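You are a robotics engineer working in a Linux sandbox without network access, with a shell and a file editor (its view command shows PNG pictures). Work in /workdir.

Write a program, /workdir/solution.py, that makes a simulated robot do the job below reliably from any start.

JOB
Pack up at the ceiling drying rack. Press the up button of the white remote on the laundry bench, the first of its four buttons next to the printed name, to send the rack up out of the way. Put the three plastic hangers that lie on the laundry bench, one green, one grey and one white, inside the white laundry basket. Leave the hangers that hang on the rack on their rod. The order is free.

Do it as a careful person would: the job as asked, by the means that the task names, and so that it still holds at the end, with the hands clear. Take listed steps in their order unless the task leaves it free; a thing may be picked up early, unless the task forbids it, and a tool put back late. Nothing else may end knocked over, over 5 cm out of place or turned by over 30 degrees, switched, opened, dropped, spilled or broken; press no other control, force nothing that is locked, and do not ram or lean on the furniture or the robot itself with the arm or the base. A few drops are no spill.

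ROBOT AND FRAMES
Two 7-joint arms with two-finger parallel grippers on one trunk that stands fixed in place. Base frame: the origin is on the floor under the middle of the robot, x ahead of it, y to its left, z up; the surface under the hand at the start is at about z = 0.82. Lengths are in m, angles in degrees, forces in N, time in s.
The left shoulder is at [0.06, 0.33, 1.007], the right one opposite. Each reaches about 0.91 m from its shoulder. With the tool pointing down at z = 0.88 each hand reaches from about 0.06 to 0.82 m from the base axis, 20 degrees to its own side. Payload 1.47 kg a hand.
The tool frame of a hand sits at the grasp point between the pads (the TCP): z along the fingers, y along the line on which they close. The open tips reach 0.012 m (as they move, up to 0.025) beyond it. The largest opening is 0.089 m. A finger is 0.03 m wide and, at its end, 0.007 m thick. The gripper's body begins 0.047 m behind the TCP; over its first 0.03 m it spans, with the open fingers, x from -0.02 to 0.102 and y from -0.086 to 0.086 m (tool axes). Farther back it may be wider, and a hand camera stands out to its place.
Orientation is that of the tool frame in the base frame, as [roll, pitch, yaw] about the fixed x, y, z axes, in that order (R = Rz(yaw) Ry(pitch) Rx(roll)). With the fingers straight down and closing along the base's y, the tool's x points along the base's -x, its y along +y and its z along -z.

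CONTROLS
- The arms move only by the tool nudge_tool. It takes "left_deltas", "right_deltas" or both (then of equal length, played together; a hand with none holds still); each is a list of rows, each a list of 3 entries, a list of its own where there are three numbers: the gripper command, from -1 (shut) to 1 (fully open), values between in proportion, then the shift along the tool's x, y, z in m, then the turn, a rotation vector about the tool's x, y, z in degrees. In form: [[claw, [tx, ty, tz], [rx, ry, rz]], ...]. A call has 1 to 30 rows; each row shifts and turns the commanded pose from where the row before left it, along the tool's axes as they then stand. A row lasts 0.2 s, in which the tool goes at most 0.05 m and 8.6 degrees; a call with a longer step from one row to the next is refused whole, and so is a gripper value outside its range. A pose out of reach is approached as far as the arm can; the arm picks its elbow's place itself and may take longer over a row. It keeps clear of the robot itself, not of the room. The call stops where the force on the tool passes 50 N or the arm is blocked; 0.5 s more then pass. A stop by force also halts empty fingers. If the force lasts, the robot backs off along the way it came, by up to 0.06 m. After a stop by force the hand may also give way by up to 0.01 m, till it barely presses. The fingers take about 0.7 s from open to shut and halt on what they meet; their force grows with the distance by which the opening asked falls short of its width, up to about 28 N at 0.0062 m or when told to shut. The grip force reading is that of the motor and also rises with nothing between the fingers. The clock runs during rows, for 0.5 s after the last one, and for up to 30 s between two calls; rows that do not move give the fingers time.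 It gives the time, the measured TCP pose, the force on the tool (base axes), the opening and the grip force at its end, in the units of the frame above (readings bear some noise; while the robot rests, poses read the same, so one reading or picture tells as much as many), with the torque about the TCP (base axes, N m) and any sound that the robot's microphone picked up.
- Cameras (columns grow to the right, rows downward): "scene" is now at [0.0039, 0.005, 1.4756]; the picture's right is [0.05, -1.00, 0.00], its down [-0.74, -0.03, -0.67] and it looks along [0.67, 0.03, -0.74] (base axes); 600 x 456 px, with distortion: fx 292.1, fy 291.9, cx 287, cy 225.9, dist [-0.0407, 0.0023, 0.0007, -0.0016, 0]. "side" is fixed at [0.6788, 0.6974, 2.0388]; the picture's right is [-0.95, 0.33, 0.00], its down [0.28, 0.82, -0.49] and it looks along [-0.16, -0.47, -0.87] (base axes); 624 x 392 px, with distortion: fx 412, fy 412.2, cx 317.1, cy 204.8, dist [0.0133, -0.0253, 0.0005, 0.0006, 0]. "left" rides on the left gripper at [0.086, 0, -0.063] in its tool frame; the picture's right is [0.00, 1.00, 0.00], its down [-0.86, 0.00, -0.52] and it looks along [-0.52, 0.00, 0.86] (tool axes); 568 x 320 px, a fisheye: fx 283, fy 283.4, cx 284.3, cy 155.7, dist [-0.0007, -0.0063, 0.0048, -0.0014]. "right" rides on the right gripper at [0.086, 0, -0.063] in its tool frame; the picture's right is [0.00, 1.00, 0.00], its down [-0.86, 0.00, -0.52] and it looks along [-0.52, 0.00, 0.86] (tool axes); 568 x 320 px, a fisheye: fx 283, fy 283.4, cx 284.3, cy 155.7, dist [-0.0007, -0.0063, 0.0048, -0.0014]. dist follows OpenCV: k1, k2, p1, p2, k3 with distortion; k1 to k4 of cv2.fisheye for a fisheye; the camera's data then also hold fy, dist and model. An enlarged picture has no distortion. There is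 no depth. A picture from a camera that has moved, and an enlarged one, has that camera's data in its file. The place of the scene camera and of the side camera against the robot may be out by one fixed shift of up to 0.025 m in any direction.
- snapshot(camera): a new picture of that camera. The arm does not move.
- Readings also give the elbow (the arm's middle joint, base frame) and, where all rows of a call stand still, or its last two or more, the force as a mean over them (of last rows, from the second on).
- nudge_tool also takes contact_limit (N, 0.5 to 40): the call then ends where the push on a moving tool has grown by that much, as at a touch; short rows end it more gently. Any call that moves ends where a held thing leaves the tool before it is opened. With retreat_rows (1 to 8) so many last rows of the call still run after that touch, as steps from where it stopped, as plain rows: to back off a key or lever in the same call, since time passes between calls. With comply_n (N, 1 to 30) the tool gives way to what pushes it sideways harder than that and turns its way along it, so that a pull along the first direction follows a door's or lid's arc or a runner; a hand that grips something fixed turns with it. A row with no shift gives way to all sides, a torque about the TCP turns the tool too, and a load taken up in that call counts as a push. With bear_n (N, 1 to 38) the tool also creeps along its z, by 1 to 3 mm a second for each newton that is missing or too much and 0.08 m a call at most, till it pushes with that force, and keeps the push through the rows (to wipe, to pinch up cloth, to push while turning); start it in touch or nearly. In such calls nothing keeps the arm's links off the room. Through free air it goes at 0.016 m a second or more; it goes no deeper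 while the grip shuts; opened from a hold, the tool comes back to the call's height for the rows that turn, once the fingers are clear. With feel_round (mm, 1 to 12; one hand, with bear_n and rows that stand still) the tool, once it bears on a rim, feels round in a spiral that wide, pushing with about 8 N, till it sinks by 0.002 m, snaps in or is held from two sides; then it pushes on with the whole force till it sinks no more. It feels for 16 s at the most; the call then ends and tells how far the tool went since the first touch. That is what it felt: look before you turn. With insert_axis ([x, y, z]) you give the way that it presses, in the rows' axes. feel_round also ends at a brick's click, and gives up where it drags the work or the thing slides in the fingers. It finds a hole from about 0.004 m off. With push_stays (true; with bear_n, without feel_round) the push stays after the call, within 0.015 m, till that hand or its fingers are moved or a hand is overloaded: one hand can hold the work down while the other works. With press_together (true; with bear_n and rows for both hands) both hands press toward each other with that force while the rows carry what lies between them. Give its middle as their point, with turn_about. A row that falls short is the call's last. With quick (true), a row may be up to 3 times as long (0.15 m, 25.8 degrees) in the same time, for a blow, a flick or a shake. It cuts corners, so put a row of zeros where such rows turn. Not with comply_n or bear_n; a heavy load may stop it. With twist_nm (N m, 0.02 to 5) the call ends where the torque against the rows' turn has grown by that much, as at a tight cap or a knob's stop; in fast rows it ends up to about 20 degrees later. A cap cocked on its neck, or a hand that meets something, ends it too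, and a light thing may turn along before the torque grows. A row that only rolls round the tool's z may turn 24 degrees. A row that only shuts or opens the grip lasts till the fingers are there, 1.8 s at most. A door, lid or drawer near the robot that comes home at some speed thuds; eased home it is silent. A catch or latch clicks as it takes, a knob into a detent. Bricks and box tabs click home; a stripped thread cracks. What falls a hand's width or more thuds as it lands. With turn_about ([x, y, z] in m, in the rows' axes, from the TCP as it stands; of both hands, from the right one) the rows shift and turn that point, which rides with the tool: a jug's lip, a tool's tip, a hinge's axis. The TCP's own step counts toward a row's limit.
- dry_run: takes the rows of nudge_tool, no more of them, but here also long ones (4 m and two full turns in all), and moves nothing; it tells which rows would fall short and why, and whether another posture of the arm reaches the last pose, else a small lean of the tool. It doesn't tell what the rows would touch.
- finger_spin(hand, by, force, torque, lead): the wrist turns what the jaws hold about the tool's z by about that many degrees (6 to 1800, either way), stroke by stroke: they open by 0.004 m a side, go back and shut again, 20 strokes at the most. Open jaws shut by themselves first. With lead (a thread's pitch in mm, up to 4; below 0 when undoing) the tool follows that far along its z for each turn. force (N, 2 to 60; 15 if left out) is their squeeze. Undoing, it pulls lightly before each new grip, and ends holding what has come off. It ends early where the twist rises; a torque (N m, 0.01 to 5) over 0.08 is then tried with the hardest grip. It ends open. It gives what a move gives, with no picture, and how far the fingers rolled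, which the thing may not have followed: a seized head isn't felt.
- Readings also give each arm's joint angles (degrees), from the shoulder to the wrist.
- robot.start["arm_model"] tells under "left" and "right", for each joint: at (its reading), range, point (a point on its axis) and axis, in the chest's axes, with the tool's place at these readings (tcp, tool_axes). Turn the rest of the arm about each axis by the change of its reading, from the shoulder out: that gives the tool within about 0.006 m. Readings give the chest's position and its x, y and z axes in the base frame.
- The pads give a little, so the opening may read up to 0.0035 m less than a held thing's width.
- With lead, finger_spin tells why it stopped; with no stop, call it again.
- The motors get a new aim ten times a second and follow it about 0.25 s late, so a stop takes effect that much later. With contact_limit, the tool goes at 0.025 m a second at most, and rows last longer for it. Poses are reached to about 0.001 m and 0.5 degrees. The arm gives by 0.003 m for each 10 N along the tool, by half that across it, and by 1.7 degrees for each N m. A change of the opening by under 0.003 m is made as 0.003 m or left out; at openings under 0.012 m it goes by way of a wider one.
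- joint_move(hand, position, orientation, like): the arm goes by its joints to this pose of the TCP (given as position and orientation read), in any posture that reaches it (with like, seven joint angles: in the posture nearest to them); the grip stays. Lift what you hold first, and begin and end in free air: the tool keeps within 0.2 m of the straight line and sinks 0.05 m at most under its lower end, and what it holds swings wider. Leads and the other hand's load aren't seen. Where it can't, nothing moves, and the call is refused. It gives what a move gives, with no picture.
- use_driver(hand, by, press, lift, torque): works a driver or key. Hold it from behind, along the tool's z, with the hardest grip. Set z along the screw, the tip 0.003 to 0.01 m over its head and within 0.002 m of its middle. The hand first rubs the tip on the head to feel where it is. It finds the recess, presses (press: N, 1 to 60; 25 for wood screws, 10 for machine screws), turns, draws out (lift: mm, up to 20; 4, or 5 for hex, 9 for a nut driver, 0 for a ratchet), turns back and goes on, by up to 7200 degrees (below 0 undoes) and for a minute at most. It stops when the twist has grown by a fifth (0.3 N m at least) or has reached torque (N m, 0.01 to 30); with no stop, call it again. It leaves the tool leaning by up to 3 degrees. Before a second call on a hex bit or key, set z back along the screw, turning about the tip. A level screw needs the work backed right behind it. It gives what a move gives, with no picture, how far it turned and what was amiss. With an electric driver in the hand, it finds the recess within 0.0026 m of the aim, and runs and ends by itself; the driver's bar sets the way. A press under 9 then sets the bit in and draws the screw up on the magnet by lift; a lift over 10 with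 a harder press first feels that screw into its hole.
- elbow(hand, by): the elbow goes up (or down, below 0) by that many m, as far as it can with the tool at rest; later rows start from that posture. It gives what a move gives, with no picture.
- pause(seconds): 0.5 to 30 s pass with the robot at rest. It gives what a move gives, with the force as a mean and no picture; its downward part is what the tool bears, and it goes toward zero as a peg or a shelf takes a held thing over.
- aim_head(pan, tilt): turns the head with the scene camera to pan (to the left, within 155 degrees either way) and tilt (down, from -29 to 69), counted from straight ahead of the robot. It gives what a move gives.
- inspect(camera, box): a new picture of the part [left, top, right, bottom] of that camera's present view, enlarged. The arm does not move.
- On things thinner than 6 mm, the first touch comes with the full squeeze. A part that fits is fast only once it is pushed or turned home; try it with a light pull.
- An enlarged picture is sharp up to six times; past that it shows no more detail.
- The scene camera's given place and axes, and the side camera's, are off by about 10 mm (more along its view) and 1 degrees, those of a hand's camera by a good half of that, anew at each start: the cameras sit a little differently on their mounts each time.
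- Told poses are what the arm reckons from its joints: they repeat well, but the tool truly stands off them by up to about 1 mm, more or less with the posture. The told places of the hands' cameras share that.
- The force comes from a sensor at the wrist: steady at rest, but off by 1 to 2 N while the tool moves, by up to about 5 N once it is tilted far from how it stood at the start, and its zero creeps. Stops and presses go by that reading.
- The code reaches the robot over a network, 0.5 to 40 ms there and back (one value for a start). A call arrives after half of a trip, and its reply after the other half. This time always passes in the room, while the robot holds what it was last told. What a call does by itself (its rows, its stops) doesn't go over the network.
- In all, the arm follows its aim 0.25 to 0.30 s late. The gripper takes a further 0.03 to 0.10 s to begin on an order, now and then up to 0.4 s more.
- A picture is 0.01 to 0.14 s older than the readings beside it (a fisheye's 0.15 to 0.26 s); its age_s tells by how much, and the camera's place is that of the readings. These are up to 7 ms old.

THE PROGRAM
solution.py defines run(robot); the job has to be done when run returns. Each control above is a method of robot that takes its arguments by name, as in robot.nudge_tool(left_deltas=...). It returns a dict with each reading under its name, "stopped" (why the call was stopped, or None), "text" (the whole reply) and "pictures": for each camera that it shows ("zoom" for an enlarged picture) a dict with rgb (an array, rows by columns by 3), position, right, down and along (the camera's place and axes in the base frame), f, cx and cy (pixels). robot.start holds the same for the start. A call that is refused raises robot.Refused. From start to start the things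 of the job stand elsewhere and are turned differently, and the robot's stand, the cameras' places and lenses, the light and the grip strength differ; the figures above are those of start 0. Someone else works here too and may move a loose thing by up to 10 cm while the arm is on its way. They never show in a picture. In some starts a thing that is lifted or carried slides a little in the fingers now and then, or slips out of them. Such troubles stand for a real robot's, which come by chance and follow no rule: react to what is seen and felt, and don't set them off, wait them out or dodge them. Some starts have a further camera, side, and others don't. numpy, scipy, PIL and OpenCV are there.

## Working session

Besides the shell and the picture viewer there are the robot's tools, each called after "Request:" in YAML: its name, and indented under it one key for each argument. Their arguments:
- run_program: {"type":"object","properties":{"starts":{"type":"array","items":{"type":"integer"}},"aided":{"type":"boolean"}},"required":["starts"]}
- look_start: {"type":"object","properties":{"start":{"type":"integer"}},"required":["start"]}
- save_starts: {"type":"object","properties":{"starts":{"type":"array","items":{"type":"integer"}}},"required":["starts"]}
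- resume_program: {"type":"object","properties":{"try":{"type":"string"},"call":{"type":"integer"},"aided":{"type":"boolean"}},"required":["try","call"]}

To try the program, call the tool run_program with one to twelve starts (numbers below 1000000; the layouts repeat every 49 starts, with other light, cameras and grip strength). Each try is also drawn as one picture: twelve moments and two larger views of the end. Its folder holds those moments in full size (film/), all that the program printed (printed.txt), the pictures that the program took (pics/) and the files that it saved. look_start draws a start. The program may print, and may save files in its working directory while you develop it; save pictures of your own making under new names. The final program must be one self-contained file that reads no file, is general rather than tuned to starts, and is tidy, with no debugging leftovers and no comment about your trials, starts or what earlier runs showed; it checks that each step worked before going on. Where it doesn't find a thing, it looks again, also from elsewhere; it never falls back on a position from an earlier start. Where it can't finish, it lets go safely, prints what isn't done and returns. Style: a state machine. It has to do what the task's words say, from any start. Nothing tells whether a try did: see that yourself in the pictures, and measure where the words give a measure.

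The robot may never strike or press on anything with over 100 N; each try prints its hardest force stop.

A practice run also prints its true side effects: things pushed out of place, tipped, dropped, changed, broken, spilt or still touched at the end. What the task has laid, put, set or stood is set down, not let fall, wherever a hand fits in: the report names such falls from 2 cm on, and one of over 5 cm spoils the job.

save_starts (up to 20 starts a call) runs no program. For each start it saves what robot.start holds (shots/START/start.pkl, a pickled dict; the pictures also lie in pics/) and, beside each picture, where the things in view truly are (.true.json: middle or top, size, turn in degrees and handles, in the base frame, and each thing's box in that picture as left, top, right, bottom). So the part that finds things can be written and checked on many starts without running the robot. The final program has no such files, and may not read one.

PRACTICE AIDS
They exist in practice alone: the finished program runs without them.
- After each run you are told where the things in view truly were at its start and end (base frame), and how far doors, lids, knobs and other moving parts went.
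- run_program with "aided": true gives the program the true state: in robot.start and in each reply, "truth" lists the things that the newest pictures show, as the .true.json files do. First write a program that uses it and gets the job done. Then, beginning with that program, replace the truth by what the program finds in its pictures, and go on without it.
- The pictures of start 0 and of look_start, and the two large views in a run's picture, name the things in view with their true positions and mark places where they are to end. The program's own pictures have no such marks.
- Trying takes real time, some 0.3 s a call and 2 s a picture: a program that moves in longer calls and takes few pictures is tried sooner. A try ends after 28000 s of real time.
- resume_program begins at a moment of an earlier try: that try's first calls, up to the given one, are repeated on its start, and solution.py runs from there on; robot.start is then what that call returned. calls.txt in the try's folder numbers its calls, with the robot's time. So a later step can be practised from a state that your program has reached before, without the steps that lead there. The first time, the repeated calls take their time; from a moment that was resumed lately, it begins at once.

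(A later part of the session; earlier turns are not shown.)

```bash
cd /workdir && sed -n 1,420p solution.py
```

```text
"""Pack up at the ceiling drying rack.

A state machine presses the remote's up button, watches the rack rise, and then lays the three
hangers from the bench on the floor of the laundry basket. Things are found by fitting their
outlines to the edges in the cameras' pictures; the arms' paths are bent round the basket.

Lengths are in metres and angles in radians. A pose is [x, y, z, yaw, lean_x, lean_y]: a turn
about the vertical, followed by a small turn about a level axis given as a rotation vector.
"""
import copy
import itertools
import math
from collections import Counter, namedtuple
from enum import Enum, auto

import cv2
import numpy as np
from scipy.optimize import minimize
from scipy.spatial.transform import Rotation

HANDS = ("left", "right")
SIDE = {"left": 1.0, "right": -1.0}
DEG = math.pi / 180

BENCH_Z = 0.82
BENCH_AREA = (0.20, 1.00, -0.80, 0.80)

BASKET_AREA = (0.30, 0.90, -0.35, 0.35)
BASKET_HEIGHT = 0.27
BASKET_FLOOR = (0.236, 0.137, 0.08)  # half length, half width, corner radius
BASKET_MOUTH = (0.272, 0.177, 0.082)
BASKET_RIM = (0.291, 0.196, 0.10)
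RIM_Z = BENCH_Z + BASKET_HEIGHT
FLOOR_Z = BENCH_Z + 0.004

HANGER_COUNT = 3
HANGER_THICKNESS = 0.006
# A hanger's x runs along its bottom bar and its y toward the hook. Rows: x, y, width.
HANGER_ARCH = np.array([
    [0, 12.5, 24], [20, 9, 22.5], [40, -4, 17.5], [60, -16, 14.5], [80, -23, 13.7],
    [120, -35, 13.3], [140, -41.5, 13.3], [160, -49.5, 13.3], [179, -63, 14], [192, -79, 14],
    [198, -95, 12]]) / 1000
HANGER_BOTTOM_BAR = np.array([[-185, -104, 7.5], [185, -104, 7.5]]) / 1000
HANGER_INNER_BAR = np.array([[-52, -42.5, 4.7], [52, -42.5, 4.7]]) / 1000

REMOTE_HALF = (0.0675, 0.023)
REMOTE_TOP = 0.015
# A remote's x points to its printed name. The up button comes first.
REMOTE_BUTTONS = np.array([[0.0335 - 0.025 * i, 0.0087] for i in range(4)])

FULL_GAP = 0.0889
TIP_OPEN, TIP_NARROW = 0.012, 0.026  # how far the fingertips reach beyond the TCP
GRASP_HEIGHT = TIP_NARROW - HANGER_THICKNESS / 2  # of the TCP over a gripped hanger's middle
TOOL_FLIP = np.array([1.0, -1.0, -1.0])  # a hand's pose has z up, where the tool frame has it down


# ---------------------------------------------------------------- geometry

def wrap(angle, period=2 * math.pi):
    return (angle + period / 2) % period - period / 2


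def unit(vectors):
    return vectors / (np.linalg.norm(vectors, axis=-1, keepdims=True) + 1e-12)


def pose_of(x, y, z, yaw=0.0, lean=(0.0, 0.0)):
    return np.array([x, y, z, yaw, lean[0], lean[1]], float)


def axes_of(poses):
    """Rotation matrices of one pose or of a list of poses."""
    poses = np.asarray(poses, float)
    zero = np.zeros_like(poses[..., 3])
    lean = Rotation.from_rotvec(np.stack([poses[..., 4], poses[..., 5], zero], -1))
    yaw = Rotation.from_rotvec(np.stack([zero, zero, poses[..., 3]], -1))
    return (lean * yaw).as_matrix()


def pose_from_axes(position, axes, near_yaw=0.0):
    hinge = np.cross([0.0, 0.0, 1.0], axes[:, 2])
    lean = unit(hinge) * math.atan2(np.linalg.norm(hinge), axes[2, 2])
    level = Rotation.from_rotvec(-lean).as_matrix() @ axes
    yaw = near_yaw + wrap(math.atan2(level[1, 0], level[0, 0]) - near_yaw)
    return pose_of(*position, yaw, lean)


def to_room(poses, points):
    """Points given in the frame of a pose (or of each of several poses), in the base frame."""
    poses = np.asarray(poses, float)
    return points @ np.swapaxes(axes_of(poses), -1, -2) + poses[..., None, :3]


def to_local(pose, points):
    return (points - pose[:3]) @ axes_of(pose)


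def compose(outer, inner):
    """The pose "inner", given in the frame of "outer", in the base frame."""
    return pose_from_axes(to_room(outer, inner[None, :3])[0], axes_of(outer) @ axes_of(inner), outer[3] + inner[3])


def invert(pose):
    return pose_from_axes(to_local(pose, np.zeros(3)), axes_of(pose).T, -pose[3])


def raised(pose, z):
    return pose_of(pose[0], pose[1], z, pose[3], pose[4:])


def offset(points, one, other):
    """How far the points of a thing lie apart in two poses, at the most."""
    return np.linalg.norm(to_room(one, points) - to_room(other, points), axis=1).max()


def rounded_box_distance(x, y, half_x, half_y, radius):
    dx, dy = np.abs(x) - half_x + radius, np.abs(y) - half_y + radius
    outside = np.hypot(np.maximum(dx, 0), np.maximum(dy, 0))
    return outside + np.minimum(np.maximum(dx, dy), 0) - radius


def basket_wall_distance(basket, points):
    """Level distance from the basket's wall, below 0 inside, and height over the basket's foot."""
    local = to_local(basket, points)
    height = local[..., 2] + BASKET_HEIGHT
    share = np.clip(height / BASKET_HEIGHT, 0, 1)
    size = [low + share * (high - low) for low, high in zip(BASKET_FLOOR, BASKET_MOUTH)]
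    return rounded_box_distance(local[..., 0], local[..., 1], *size), height


def basket_distance(basket, points):
    """Distance from the basket's wall and lip. A basket's pose is that of its rim's middle."""
    level, height = basket_wall_distance(basket, points)
    wall = np.hypot(level, np.maximum(height - BASKET_HEIGHT + 0.01, 0))
    lip = np.hypot(level - 0.01, height - BASKET_HEIGHT + 0.01) - 0.012
    return np.minimum(wall, lip)


def resample(line, spacing):
    """Evenly spaced rows along a polyline."""
    run = np.r_[0, np.cumsum(np.linalg.norm(np.diff(line, axis=0), axis=1))]
    at = np.linspace(0, run[-1], max(2, math.ceil(run[-1] / spacing) + 1))
    return np.stack([np.interp(at, run, column) for column in line.T], 1)


def rounded_box(half_x, half_y, radius):
    """A closed counter-clockwise polyline."""
    corners = []
    for quarter, (sx, sy) in enumerate([(1, 1), (-1, 1), (-1, -1), (1, -1)]):
        angles = (quarter + np.linspace(0, 1, 8)) * math.pi / 2
        corners.append(np.c_[sx * (half_x - radius) + radius * np.cos(angles),
                             sy * (half_y - radius) + radius * np.sin(angles)])
    return np.vstack(corners + [corners[0][:1]])


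def hanger_bars():
    arch = np.vstack([HANGER_ARCH[:0:-1] * [-1, 1, 1], HANGER_ARCH])
    return [arch, HANGER_BOTTOM_BAR, HANGER_INNER_BAR]



# ---------------------------------------------------------------- outlines

class Outline:
    """Edge points of a thing in its own frame. Each edge has its brighter side on its left."""

    def __init__(self, lines, spacing):
        points, tangents = [], []
        for line in lines:
            line = resample(np.pad(line, ((0, 0), (0, 3 - line.shape[1]))), spacing)
            points.append((line[1:] + line[:-1]) / 2)
            tangents.append(unit(np.diff(line, axis=0)))
        self.points, self.tangents = np.vstack(points), np.vstack(tangents)


def hanger_outline(least_width, spacing):
    lines = []
    for bar in hanger_bars():
        bar = resample(bar, 0.004)
        left = unit(np.gradient(bar[:, :2], axis=0)) @ [[0, 1], [-1, 0]]
        half = np.maximum(bar[:, 2:], least_width) / 2
        lines += [bar[:, :2] - half * left, (bar[:, :2] + half * left)[::-1]]
    return Outline(lines, spacing)


def remote_outline(eye):
    """As seen from a point in the remote's frame: the near sides show down to the bench."""
    body = resample(rounded_box(*REMOTE_HALF, 0.006), 0.004)
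    outward = np.gradient(body, axis=0) @ [[0, -1], [1, 0]]
    near = ((eye[:2] - body) * outward).sum(1) > 0
    rings = [(button + rounded_box(0.0075, 0.0075, 0.0075))[::-1] for button in REMOTE_BUTTONS]
    return Outline([np.c_[body, np.where(near, 0.002 - REMOTE_TOP, -0.002)]] + rings, 0.004)


def finger_outline():
    """The open fingers as their hand's camera sees them."""
    inner, outer, tip = FULL_GAP / 2 + 0.0005, FULL_GAP / 2 + 0.0075, -TIP_OPEN
    edges = np.array([[(0.015, outer, tip + 0.016), (0.015, outer, tip + 0.002)],
                      [(0.015, outer - 0.001, tip), (0.015, inner + 0.002, tip)],
                      [(0.011, inner, tip), (-0.012, inner, tip)],
                      [(-0.015, inner, tip + 0.004), (-0.015, inner, tip + 0.024)]])
    return Outline([*edges, *(edges[:, ::-1] * [1, -1, 1])], 0.001)


HANGER_OUTLINE = hanger_outline(0.0, 0.006)
HANGER_ROUGH_OUTLINE = hanger_outline(0.011, 0.008)
RIM_OUTLINE = Outline([rounded_box(*BASKET_RIM), rounded_box(*BASKET_MOUTH)[::-1]], 0.012)
REMOTE_OUTLINE = remote_outline(np.zeros(3))
FINGER_OUTLINE = finger_outline()


# ---------------------------------------------------------------- pictures

def edge_field(image, blur, faint):
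    """The gradient, scaled so that any clear edge gives about 1 at its middle."""
    image = cv2.GaussianBlur(image, (0, 0), blur)
    field = np.dstack([cv2.Sobel(image, cv2.CV_32F, *order, scale=1 / 8) for order in ((1, 0), (0, 1))])
    size = 2 * round(2 * blur) + 1
    strongest = cv2.dilate(np.linalg.norm(field, axis=2), np.ones((size, size), np.uint8))
    return field / (strongest + faint / blur)[..., None]


def read_at(image, u, v):
    return cv2.remap(image, np.float32(np.atleast_2d(u)), np.float32(np.atleast_2d(v)), cv2.INTER_LINEAR)


class View:
    """One picture with its camera. "pale" is high on all that lacks the wood's colour."""

    def __init__(self, picture):
        self.picture = picture
        self.position = np.array(picture["position"], float)
        self.axes = np.array([picture[name] for name in ("right", "down", "along")], float).T
        red, _, blue = np.log(picture["rgb"].astype(np.float32) + 12).transpose(2, 0, 1)
        self.channels = {"pale": blue - red, "bright": blue, "white": 2 * blue - red}
        self.fields = {}
        self.fisheye = picture.get("model") == "fisheye"
        self.clear = np.pad(np.ones(np.array(red.shape) - 4, np.float32), 2)
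        if self.fisheye:
            v, u = np.indices(red.shape)
            self.clear[np.hypot(u - picture["cx"], v - picture["cy"]) > 61 * DEG * picture["f"]] = 0

    def project(self, points):
        """Pixel columns and rows of the points; far off the picture for those behind it."""
        picture = self.picture
        x, y, z = np.moveaxis((points - self.position) @ self.axes, -1, 0)
        off_axis = np.hypot(x, y) + 1e-9
        angle = np.arctan2(off_axis, z)
        k = picture.get("dist")
        if self.fisheye:
            t = angle ** 2
            scale = angle * (1 + t * (k[0] + t * (k[1] + t * (k[2] + t * k[3])))) / off_axis
            a, b = x * scale, y * scale
        else:
            a, b = x / np.maximum(z, 1e-3), y / np.maximum(z, 1e-3)
            if k is not None:
                t = np.minimum(a * a + b * b, 4.0)
                scale = 1 + t * (k[0] + t * (k[1] + t * k[4]))
                a, b = (a * scale + 2 * k[2] * a * b + k[3] * (t + 2 * a * a),
                        b * scale + 2 * k[3] * a * b + k[2] * (t + 2 * b * b))
        u = picture["cx"] + picture["f"] * a
        v = picture["cy"] + picture.get("fy", picture["f"]) * b
        return np.where(angle < (100 if self.fisheye else 62) * DEG, u, -1000.0), v

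    def moved(self, correction):
        view = copy.copy(self)
        view.position, view.axes = to_room(correction, self.position[None])[0], axes_of(correction) @ self.axes
        return view

    def without(self, shapes, border):
        """This view less the convex shapes that sets of points span, with a border in pixels."""
        view = copy.copy(self)
        view.clear = self.clear.copy()
        for u, v in zip(*self.project(np.array(shapes))):
            if (u > -1000).any():
                hull = cv2.convexHull(np.int32(np.c_[u, v][u > -1000]))
                cv2.fillConvexPoly(view.clear, hull, 0)
                cv2.polylines(view.clear, [hull], True, 0, 2 * border + 1)
        return view

    def edges_along(self, outline, poses, channel, blur):
        """For each pose and outline point: how well an edge agrees there, and whether it shows."""
        if (channel, blur) not in self.fields:
            self.fields[channel, blur] = edge_field(self.channels[channel], blur, 0.008)
        count = len(outline.points)
        both = np.vstack([outline.points, outline.points + 0.001 * outline.tangents])
        u, v = self.project(to_room(np.atleast_2d(poses), both))
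        left = unit(np.stack([v[:, count:] - v[:, :count], u[:, :count] - u[:, count:]], -1))
        u, v = u[:, :count], v[:, :count]
        shows = read_at(self.clear, u, v)
        return (read_at(self.fields[channel, blur], u, v) * left).sum(-1) * shows, shows

    def from_above(self, image, z, area, step):
        """The image as it would look from straight above if all lay at height z."""
        x, y = np.meshgrid(np.arange(area[0], area[1], step), np.arange(area[2], area[3], step))
        u, v = self.project(np.dstack([x, y, np.full_like(x, z)]))
        return read_at(image, u, v), read_at(self.clear, u, v)


def agreement(views, outline, poses, channel, blur, least_share):
    """The mean edge agreement over what shows of the outline; less where little of it shows."""
    seen = [view.edges_along(outline, poses, channel, blur) for view in views]
    shows = sum(shows.sum(1) for _, shows in seen)
    return sum(agrees.sum(1) for agrees, _ in seen) / np.maximum(shows, least_share * len(outline.points))


def climb(score, start, spread, rounds=10, tries=120):
    """Cross-entropy search for the best pose near a start. A spread of 0 holds an entry fixed."""
    noise = np.random.default_rng(0)
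    best, middle, shape = np.array(start, float), np.array(start, float), np.diag(np.square(spread))
    for _ in range(rounds):
        poses = noise.multivariate_normal(middle, shape, tries)
        poses[0] = best
        ranked = poses[np.argsort(-score(poses))[:tries // 8]]
        best, middle = ranked[0], ranked.mean(0)
        shape = 0.3 * shape + 0.7 * np.cov(ranked.T)
    return best


def fit(views, outline, channel, start, spread, least_share, sharpest=1.0):
    """The pose near the start at which the outline fits best, and its agreement."""
    pose = start
    for blur, share in ((2 * sharpest, 1.0), (sharpest, 0.3)):
        pose = climb(lambda poses: agreement(views, outline, poses, channel, blur, least_share),
                     pose, share * np.array(spread), rounds=7)
    return pose, agreement(views, outline, pose, channel, sharpest, least_share)[0]


def best_of(fits):
    return max(fits, key=lambda pair: pair[1])


def blur_at(view, pose):
    """A blur in pixels that covers the outlines' own errors at this distance."""
    pixels = 0.0009 * view.picture["f"] / np.linalg.norm(pose[:3] - view.position)
    return max(1.0, round(2 * pixels) / 2)


def scan(view, outline, channel, z, area, yaws, step, least_share, count):
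    """The most promising level poses of an outline at height z with their middle in the area."""
    half = math.ceil(np.linalg.norm(outline.points, axis=1).max() / step) + 1
    wide = np.array(area) + half * step * np.array([-1, 1, -1, 1])
    image, shows = view.from_above(view.channels[channel], z, wide, step / 2)
    image, shows = cv2.pyrDown(image), np.float32(cv2.erode(shows, np.ones((7, 7)))[::2, ::2] > 0.5)
    field = edge_field(image, 1.0, 0.008) * shows[..., None]
    layers = (field[..., 0].copy(), field[..., 1].copy(), shows)
    scores = []
    for yaw in yaws:
        turn = axes_of(pose_of(0, 0, 0, yaw)).T
        cells = np.rint(outline.points @ turn / step).astype(int) + half
        tangents = outline.tangents @ turn
        sums = []
        for layer, weights in zip(layers, (-tangents[:, 1], tangents[:, 0], 1.0)):
            kernel = np.zeros((2 * half + 1, 2 * half + 1), np.float32)
            np.add.at(kernel, (cells[:, 1], cells[:, 0]), weights)
            sums.append(cv2.matchTemplate(layer, kernel, cv2.TM_CCORR))
        scores.append((sums[0] + sums[1]) / np.maximum(sums[2], least_share * len(cells)))
    scores, poses, near = np.array(scores), [], round(0.02 / step)
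    for _ in range(count):
        turn, row, column = np.unravel_index(scores.argmax(), scores.shape)
        poses.append(pose_of(area[0] + column * step, area[2] + row * step, z, yaws[turn]))
        alike = np.abs(wrap(yaws - yaws[turn])) < 15 * DEG
        scores[alike, max(row - near, 0):row + near + 1, max(column - near, 0):column + near + 1] = -1
    return poses


def around(pose, reach):
    return pose[0] - reach, pose[0] + reach, pose[1] - reach, pose[1] + reach


def camera_correction(view, outline, true_pose, step, turn):
    """The move that takes a camera from its told place to its true one, by a thing of known pose."""
    shifts = np.array(list(itertools.product(np.arange(-8, 9) * step, repeat=3)))
    poses = true_pose + np.pad(shifts, ((0, 0), (0, 3)))
    starts = poses[np.argsort(-agreement([view], outline, poses, "bright", 3.0, 1.0))[:5]]
    seen, score = best_of(fit([view], outline, "bright", start, [0.6 * step] * 3 + [turn] * 3, 1.0) for start in starts)
    return compose(true_pose, invert(seen)), score


def without_fingers(view, hand_pose, gap):
    tip = np.interp(gap, [0.036, 0.058, FULL_GAP], [TIP_NARROW, 0.0227, TIP_OPEN])
    sections = ([(0, 0), (0.008, 0), (0, 0.04), (0.010, 0.04)], [(0, 0.02), (0.018, 0.02), (0, 0.07), (0.035, 0.07)])
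    shapes = [[(x, sign * (gap / 2 + y), z - tip) for x in (-0.016, 0.016) for y, z in section]
              for sign in (-1, 1) for section in sections]
    return view.without(to_room(hand_pose, np.array(shapes)), 3)


def basket_ring(basket, size, z):
    return to_room(raised(basket, z), np.pad(resample(rounded_box(*size), 0.03), ((0, 0), (0, 1))))


def without_basket(view, basket):
    rings = (BASKET_RIM, RIM_Z), (BASKET_RIM, RIM_Z - 0.02), (BASKET_FLOOR, BENCH_Z)
    return view.without([np.vstack([basket_ring(basket, *ring) for ring in rings])], 3)


def only_basket_floor(view, basket):
    floor = copy.copy(view)
    floor.clear = view.clear - view.without([basket_ring(basket, BASKET_FLOOR, FLOOR_Z + 0.01)], 6).clear
    return floor


def without_hanger(view, hanger):
    dashes = HANGER_OUTLINE.points[:, None] + HANGER_OUTLINE.tangents[:, None] * [[-0.003], [0.003]]
    return view.without(to_room(hanger, dashes), round(2 * blur_at(view, hanger)))


# ---------------------------------------------------------------- finding things

ALL_YAWS = np.arange(0, 360, 3) * DEG
# The least agreement that counts as a find. A hanger stands out less against the basket.
FINGERS_SEEN, RIM_SEEN, RIM_PLAIN, REMOTE_SEEN, HELD_SEEN, BARS_SEEN = 0.55, 0.25, 0.6, 0.5, 0.33, 0.25
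HANGER_SEEN = {BENCH_Z: 0.52, FLOOR_Z: 0.18}


def yaws_about(yaw, degrees):
    return yaw + np.arange(-degrees, degrees + 1, 3) * DEG


def find_rim(views, area, yaws):
```

```bash
cd /workdir && sed -n 420,800p solution.py
```

```text
def find_rim(views, area, yaws):
    starts = [start for view in views for start in scan(view, RIM_OUTLINE, "bright", RIM_Z, area, yaws, 0.006, 0.4, 3)]
    return best_of(fit(views, RIM_OUTLINE, "bright", start, [0.008, 0.008, 0, 0.03, 0, 0], 0.5 * len(views))
                   for start in starts)


def find_remote(view, area):
    starts = scan(view, REMOTE_OUTLINE, "white", BENCH_Z + REMOTE_TOP, area, ALL_YAWS[::2], 0.003, 0.8, 6)
    return best_of(fit([view], remote_outline(to_local(start, view.position)), "white", start,
                       [0.003, 0.003, 0, 0.06, 0, 0], 0.8, blur_at(view, start)) for start in starts)


def fit_hanger(view, start, spread, channel="pale"):
    return fit([view], HANGER_OUTLINE, channel, start, spread, 0.35, blur_at(view, start))


def hanger_agreement(view, poses, blur, channel="pale"):
    return agreement([view], HANGER_OUTLINE, poses, channel, blur, 0.35)


def find_hangers(view, area, support_z, yaws=ALL_YAWS):
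    """The hangers that lie at that height, level or propped up a little, the clearest first."""
    fits, found, least = [], [], HANGER_SEEN[support_z]
    for start in scan(view, HANGER_ROUGH_OUTLINE, "pale", support_z + HANGER_THICKNESS / 2, area, yaws, 0.005, 0.4, 6):
        pose, score = fit_hanger(view, start, [0.004, 0.004, 0, 0.025, 0, 0])
        if score > 0.7 * least:
            propped, better = fit_hanger(view, raised(pose, pose[2] + 0.006), [0.005, 0.005, 0.005, 0.025, 0.04, 0.04])
            fits.append((propped, better) if better > score + 0.06 else (pose, score))
    for pose, _ in sorted(fits, key=lambda pair: -pair[1]):
        if hanger_agreement(view, pose, blur_at(view, pose))[0] > least:
            found.append(pose)
            view = without_hanger(view, pose)
    return found


def has_bars(view, hanger):
    """Whether both edges of the bars show, which tells a hanger from a lone edge such as the bench's."""
    points, tangents = HANGER_OUTLINE.points, HANGER_OUTLINE.tangents
    across = points + 0.008 * np.cross([0.0, 0.0, 1.0], tangents)
    opposite = np.argmin(np.linalg.norm(across[:, None] - points, axis=2) + (tangents @ tangents.T > 0), axis=1)
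    agrees, shows = view.edges_along(HANGER_OUTLINE, hanger, "pale", blur_at(view, hanger))
    return np.minimum(agrees, agrees[:, opposite]).sum() > BARS_SEEN * shows.sum()


def find_held(view, hand_pose, held):
    """A gripped hanger's pose in the hand's frame. It may have swung about the pinch."""
    from_pinch = compose(pose_of(0, 0, GRASP_HEIGHT), held)
    swung = np.array([compose(hand_pose, compose(pose_of(0, 0, -GRASP_HEIGHT, 0, (0, angle)), from_pinch))
                      for angle in np.arange(-30, 31, 1.5) * DEG])
    spread = [0.003, 0.003, 0.002, 0.02, 0.02, 0.02]
    pose, score = best_of(fit_hanger(view, swung[hanger_agreement(view, swung, 3.0, channel).argmax()], spread, channel)
                          for channel in ("pale", "bright"))
    return compose(invert(hand_pose), pose), score


def lowest_rod_elevation(view):
    """The angle above the horizon of the lowest long level bar ahead, which is the rack's rod."""
    azimuths, elevations = np.arange(-30, 30, 0.2) * DEG, np.arange(-10, 36, 0.2) * DEG
    across, up = np.meshgrid(np.tan(azimuths), np.tan(elevations))
    u, v = view.project(view.position + np.dstack([np.ones_like(up), across, up]))
    image = cv2.GaussianBlur(read_at(view.channels["bright"], u, v), (0, 0), sigmaX=3, sigmaY=1)
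    shows = cv2.erode(read_at(view.clear, u, v), np.ones((15, 15)))
    darker = np.minimum(np.roll(image, 5, 0), np.roll(image, -5, 0)) - image
    lines = cv2.HoughLines(np.uint8((darker > 0.06) & (shows > 0.5)), 1, 0.5 * DEG, int(0.6 * len(azimuths)),
                           min_theta=84 * DEG, max_theta=96 * DEG)
    if lines is None:
        return math.nan
    rho, theta = lines[:, 0].T
    rows = (rho - len(azimuths) / 2 * np.cos(theta)) / np.sin(theta)
    return elevations[0] + rows.min() * 0.2 * DEG



# ---------------------------------------------------------------- arm model and paths

SHOULDER = {hand: np.array([0.06, 0.33 * SIDE[hand], 1.007]) for hand in HANDS}
UPPER_ARM, FOREARM, FOREARM_BEND = 0.2977, 0.3512, 12.75 * DEG
WRIST_BACK, WRIST_ASIDE = 0.247, 0.076
MOST_STRETCH = 0.628  # from the shoulder to the wrist
MOST_TWIST = 155 * DEG  # of the hand against the arm's heading
MARGIN = 0.035
POSE_SCALE = np.array([1, 1, 1, 0.3, 0.3, 0.3])


def hanger_spheres():
    bars = [resample(bar, 0.025) for bar in hanger_bars()]
    hook = np.array([[0, 50, 4], [-20, 80, 6], [20, 80, 6], [-14, 101, 6], [14, 101, 6], [0, 106, 4]]) / 1000
    flat = np.vstack(bars + [hook])
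    return np.c_[flat[:, :2], np.zeros(len(flat))], flat[:, 2] / 2


HANGER_POINTS, HANGER_RADII = hanger_spheres()


def hand_spheres(gap):
    pairs = np.array([[0, gap / 2 + 0.004, -0.010, 0.016], [0, gap / 2 + 0.010, 0.020, 0.020],
                      [0, gap / 4 + 0.035, 0.060, 0.030], [0, 0.020, 0.105, 0.045]])
    singles = np.array([[0, 0, 0.155, 0.046], [0, 0, 0.205, 0.046], [0, 0, 0.255, 0.046],
                        [0.086, 0, 0.065, 0.028], [0.055, 0, 0.110, 0.025], [-0.045, 0, 0.125, 0.025]])
    spheres = np.vstack([pairs, pairs * [1, -1, 1, 1], singles])
    return spheres[:, :3], spheres[:, 3]


def arm_spheres(hand, poses):
    """Spheres round the links with the elbow up, and how far the arm is stretched."""
    shoulder, up = SHOULDER[hand], axes_of(poses)[:, :, 2]
    flange = poses[:, :3] + WRIST_BACK * up
    forearm = unit(flange - shoulder)
    for _ in range(3):
        wrist = flange - WRIST_ASIDE * unit(forearm - (forearm * up).sum(1, keepdims=True) * up)
        stretch = np.linalg.norm(wrist - shoulder, axis=1, keepdims=True)
        along = (wrist - shoulder) / stretch
        aside = unit(np.cross([0.0, 0.0, 1.0], along))
        ahead = np.minimum((UPPER_ARM ** 2 - FOREARM ** 2 + stretch ** 2) / (2 * stretch), UPPER_ARM)
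        elbow = shoulder + ahead * along + np.sqrt(np.maximum(UPPER_ARM ** 2 - ahead ** 2, 0)) * np.cross(along, aside)
        direct = unit(wrist - elbow)
        forearm = math.cos(FOREARM_BEND) * direct - math.sin(FOREARM_BEND) * np.cross(direct, aside)
    spheres = [(wrist - back * forearm + sign * wide * aside, radius) for sign in (-1, 1)
               for back, wide, radius in ((0, 0.04, 0.048), (0.06, 0.04, 0.048), (0.12, 0.02, 0.048))]
    spheres += [(wrist - back * forearm, 0.052) for back in (0.18, 0.24, 0.30)]
    spheres += [(elbow + sign * 0.04 * aside, 0.06) for sign in (-1, 1)] + [((elbow + shoulder) / 2, 0.06)]
    return np.stack([centre for centre, _ in spheres], 1), np.array([r for _, r in spheres]), stretch[:, 0]


def arm_heading(hand, poses):
    return np.arctan2(poses[..., 1] - SHOULDER[hand][1], poses[..., 0] - SHOULDER[hand][0])


def within_twist(hand, pose):
    """The same pose with the yaw that the wrist can reach."""
    heading = arm_heading(hand, pose)
    return pose_of(*pose[:3], heading + wrap(pose[3] - heading), pose[4:])


def within_reach(hand, pose):
    """An upright pose, leaned back about the fingertips as far as the arm's reach calls for."""
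    heading, tips = arm_heading(hand, pose), raised(pose, pose[2] - TIP_NARROW)
    poses = np.array([compose(pose_of(*tips[:4], (lean * math.sin(heading), -lean * math.cos(heading))),
                              pose_of(0, 0, TIP_NARROW)) for lean in np.arange(26) * DEG])
    return poses[np.argmin(np.maximum(arm_spheres(hand, poses)[2], MOST_STRETCH + 0.005))]


def hinge(values):
    return np.square(np.maximum(values, 0))


class Planner:
    """Judges a hand's poses and bends its paths. "held" is a hanger's pose in the hand's frame."""

    def __init__(self, hand, basket, gap, held=None):
        self.hand, self.basket = hand, basket
        self.points, self.radii = hand_spheres(gap)
        if held is not None:
            self.points = np.vstack([self.points, to_room(held, HANGER_POINTS)])
            self.radii = np.r_[self.radii, HANGER_RADII]

    def measure(self, poses):
        """Each sphere's room to the basket, the carried spheres, and the excess stretch and twist."""
        links, link_radii, stretch = arm_spheres(self.hand, poses)
        carried = to_room(poses, self.points)
        room = basket_distance(self.basket, np.concatenate([links, carried], 1)) - np.r_[link_radii, self.radii]
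        twist = np.abs(poses[:, 3] - arm_heading(self.hand, poses))
        return room, carried, stretch - MOST_STRETCH, twist - MOST_TWIST

    def strain(self, poses, lowest=0.0):
        room, carried, stretch, twist = self.measure(poses)
        near_trunk = hinge(0.18 - carried[..., 0]).sum(1)
        low = hinge(BENCH_Z + lowest - (carried[..., 2] - self.radii)).sum(1) if lowest else 0
        return (hinge(MARGIN - room).sum(1) + near_trunk + low + 4 * hinge(stretch) + 0.2 * hinge(twist)
                + 0.001 * np.square(poses[:, 4:]).sum(1))

    def worst(self, path):
        """The least room along a path; below 0 where it touches the basket or is out of reach."""
        room, _, stretch, twist = self.measure(np.atleast_2d(path))
        return min(room.min(), 0.015 - stretch.max(), (15 * DEG - twist.max()) / 5)

    def path(self, vias):
        """Poses from the first via to the last, moved a little and evenly to lessen their strain."""
        poses = resample(np.array(vias) * POSE_SCALE, 0.04) / POSE_SCALE
        free = np.ones_like(poses)
        free[[0, -1]] = 0
        probes = np.vstack([np.zeros(6), 2e-4 * np.eye(6)])

        def cost(flat):
            shifts = flat.reshape(-1, 6) * free
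            tried = poses + (shifts + probes[:, None]) / POSE_SCALE
            strain = self.strain(tried.reshape(-1, 6), lowest=0.025).reshape(7, -1)
            steps = np.diff(shifts, axis=0)
            slope = (strain[1:] - strain[0]).T / 2e-4 + 0.02 * shifts
            slope[1:] += 0.4 * steps
            slope[:-1] -= 0.4 * steps
            total = strain[0].sum() + 0.01 * np.square(shifts).sum() + 0.2 * np.square(steps).sum()
            return total, (slope * free).ravel()

        shifts = np.zeros(poses.size)
        for _ in range(8):
            shifts = minimize(cost, shifts, jac=True, method="L-BFGS-B", bounds=np.c_[shifts - 0.015, shifts + 0.015],
                              options={"maxiter": 15, "ftol": 1e-9}).x
        return poses + shifts.reshape(-1, 6) * free / POSE_SCALE


# ---------------------------------------------------------------- ways to move a hanger

GRASP_GAP = 0.036
HOVER_HEIGHT = 0.09
CARRY_Z = RIM_Z + 0.10
NO_BASKET = pose_of(10, 0, RIM_Z)  # in nothing's way

# Where a hanger can be pinched: a pose on the bar, the bar's width, and a cost for a weaker hold.
Site = namedtuple("Site", "pose width cost")
SITES = [Site(pose_of(0.094, -0.027, 0, -16.5 * DEG), 0.014, 0.0),
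         Site(pose_of(-0.094, -0.027, 0, 16.5 * DEG), 0.014, 0.0),
         Site(pose_of(0, -0.104, 0), 0.0075, 0.003),
         Site(pose_of(0, -0.0425, 0), 0.0047, 0.004)]
Grasp = namedtuple("Grasp", "hand site turn bed")


def bed_pose(basket, turn):
    """A hanger on the basket's floor, with its hook toward one long side or, turned, the other."""
    return compose(raised(basket, FLOOR_Z), compose(pose_of(0, 0, 0, turn), pose_of(0, 0.012, HANGER_THICKNESS / 2)))


def pinch_pose(grasp, hanger, support_z):
    """The hand upright, with its fingertips on the support to both sides of the bar."""
    x, y, _, heading = compose(hanger, grasp.site.pose)[:4]
    return within_twist(grasp.hand, pose_of(x, y, support_z + TIP_NARROW, heading + grasp.turn))


def best_grasp(basket, hanger, obstacles, misses):
    """Shuns strain, pinches near the obstacles' points, and pinches where one has missed before."""
    def cost(grasp):
        bed = bed_pose(basket, grasp.bed)
        take, put = pinch_pose(grasp, hanger, BENCH_Z), pinch_pose(grasp, bed, FLOOR_Z)
        poses = np.array([take, raised(take, take[2] + HOVER_HEIGHT), put, raised(put, put[2] + 0.1)])
        crowded = (np.abs(to_local(take, obstacles)) < [0.025, 0.035, 0.06]).all(1).any()
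        missed = sum(np.linalg.norm(miss[:3] - take[:3]) < 0.03 for miss in misses)
        hook_first = to_local(bed, hanger[:3])[1] < 0
        return (Planner(grasp.hand, basket, GRASP_GAP).strain(poses).sum() + grasp.site.cost + 0.01 * crowded
                + 0.002 * missed + 0.0004 * hook_first + 0.0002 * (take[3] - put[3]) ** 2)

    return min(itertools.starmap(Grasp, itertools.product(HANDS, SITES, (0, math.pi), (0, math.pi))), key=cost)


def way_out(basket, hanger):
    """The level shift after which a hanger can rise past the rim. One along its length sweeps the least."""
    headings = np.arange(0, 360, 10) * DEG
    shifts = np.arange(0, 0.25, 0.01)[:, None, None] * np.c_[np.cos(headings), np.sin(headings), 0 * headings]
    shifts = shifts.reshape(-1, 3)
    local = to_local(basket, to_room(hanger, HANGER_POINTS) + shifts[:, None])
    room = rounded_box_distance(local[..., 0], local[..., 1], *BASKET_RIM).min(1)
    sweep = np.linalg.norm(shifts @ axes_of(hanger) * [1, 2, 1], axis=1)
    return shifts[np.argmax(np.minimum(room, MARGIN + 0.005) - 0.3 * sweep)]


def laying_pose(hand, basket, held, bed):
    """The hand's pose that lays the hanger on its bed, as level as the arm's room allows."""
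    level = within_twist(hand, compose(bed, invert(held)))
    poses = np.linspace(level, pose_of(*level[:4]), 11)
    tilt = np.square(poses[:, 4:] - level[4:]).sum(1)
    return poses[np.argmin(Planner(hand, basket, GRASP_GAP).strain(poses) + 0.01 * tilt)]


def carry_path(hand, basket, start, held, bed):
    """Up, across and down into the basket; the last step lays the hanger on its bed."""
    end = laying_pose(hand, basket, held, bed)
    droop = bed[2] - to_room(compose(end, held), HANGER_POINTS)[:, 2].min()
    top, over = raised(start, max(start[2], CARRY_Z)), raised(end, CARRY_Z)
    turned = np.r_[0.6 * top[:3] + 0.4 * over[:3], over[3:]]
    vias = [start, top, turned, over, raised(end, end[2] + droop + 0.04)]
    return np.vstack([Planner(hand, basket, GRASP_GAP, held).path(vias), end])


def high_part(path):
    return np.flatnonzero(path[:, 2] > min(path[:, 2].max(), CARRY_Z) - 0.04)


def on_button(remote, yaw):
    """An upright hand with its shut fingertips on the up button, a little toward the name."""
    return pose_of(*to_room(remote, np.array([[*(REMOTE_BUTTONS[0] + [0.002, 0]), 0.002 + TIP_NARROW]]))[0], yaw)


def best_press(basket, remote):
    """The hand and its pose. The fingertips' long side lies across the row of buttons."""
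    def cost(option):
        hand, pose = option
        strain = Planner(hand, basket, 0.0).strain(np.array([pose, raised(pose, pose[2] + 0.07)])).sum()
        return strain + 0.0002 * (pose[3] - SIDE[hand] * 60 * DEG) ** 2

    return min([(hand, within_twist(hand, on_button(remote, remote[3] + turn)))
                for hand, turn in itertools.product(HANDS, (90 * DEG, -90 * DEG))], key=cost)



# ---------------------------------------------------------------- the robot

class Body:
    """The robot, its newest readings and the corrections to its cameras' places."""

    def __init__(self, robot):
        self.robot, self.readings = robot, robot.start
        self.asked_gaps = {hand: FULL_GAP for hand in HANDS}
        self.corrections = {camera: pose_of(0, 0, 0) for camera in (*HANDS, "scene")}  # a hand's in its frame
        self.finger_scores = {hand: 0.0 for hand in HANDS}

    def call(self, control, **arguments):
        reply = getattr(self.robot, control)(**arguments)
        if "left_position" in reply:
            self.readings = reply
        return reply

    def gap(self, hand):
        return self.readings[hand + "_finger_gap"]

    def pose(self, hand):
        position = np.array(self.readings[hand + "_position"], float)
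        axes = Rotation.from_euler("xyz", self.readings[hand + "_orientation"], degrees=True).as_matrix()
        twist = SIDE[hand] * self.readings[hand + "_joint angles"][6] * DEG
        return pose_from_axes(position, axes * TOOL_FLIP, arm_heading(hand, position) + twist)

    def claw(self, hand):
        return 2 * self.asked_gaps[hand] / FULL_GAP - 1

    def row(self, hand, start, end):
        axes = axes_of(start) * TOOL_FLIP
        turn = Rotation.from_matrix(axes.T @ (axes_of(end) * TOOL_FLIP)).as_rotvec(degrees=True)
        return [self.claw(hand), ((end[:3] - start[:3]) @ axes).tolist(), turn.tolist()]

    def move(self, hand, path, gap=None, step=0.049, **options):
        """Leads a hand through the poses. Tells whether it got to the last one."""
        if gap is not None:
            self.asked_gaps[hand] = min(gap, FULL_GAP)
        poses = [self.pose(hand)]
        for pose in np.atleast_2d(path):
            change = pose - poses[-1]
            count = max(np.linalg.norm(change[:3]) / step, np.linalg.norm(change[3:]) / (8.4 * DEG), 1)
            poses += list(np.linspace(poses[-1], pose, math.ceil(count) + 1)[1:])
        poses.append(poses[-1])
        rows = [self.row(hand, start, end) for start, end in zip(poses, poses[1:])]
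        for first in range(0, len(rows), 30):
            reply = self.call("nudge_tool", **{hand + "_deltas": rows[first:first + 30]}, **options)
            aim = poses[min(first + 30, len(rows))]
            if reply["stopped"] or np.linalg.norm(self.pose(hand)[:3] - aim[:3]) > 0.008:
                return False
        return True

    def move_to_height(self, hand, z, **options):
        return self.move(hand, raised(self.pose(hand), z), **options)

    def set_gap(self, hand, gap):
        self.asked_gaps[hand] = min(gap, FULL_GAP)
        self.call("nudge_tool", **{hand + "_deltas": [[self.claw(hand), [0, 0, 0], [0, 0, 0]]] * 3})

    def raw_view(self, camera):
        return View(self.call("snapshot", camera=camera)["pictures"][camera])

    def corrected(self, camera, view):
        if camera not in HANDS:
            return view.moved(self.corrections[camera])
        pose = self.pose(camera)
        view = view.moved(compose(pose, compose(self.corrections[camera], invert(pose))))
        return without_fingers(view, pose, self.gap(camera))

    def view(self, camera):
        return self.corrected(camera, self.raw_view(camera))

    def calibrated_view(self, hand):
        """A view of a wide open hand's camera, whose place the fingers in it correct."""
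        view = self.raw_view(hand)
        correction, score = camera_correction(view.moved(invert(self.pose(hand))), FINGER_OUTLINE, pose_of(0, 0, 0),
                                              0.003, 0.0)
        if score > max(self.finger_scores[hand], FINGERS_SEEN):
            self.corrections[hand], self.finger_scores[hand] = correction, score
        return self.corrected(hand, view)


# ---------------------------------------------------------------- the job

class State(Enum):
    RAISE_HANDS = auto()
    FIND_BASKET = auto()
    CLEAR_VIEW = auto()
```

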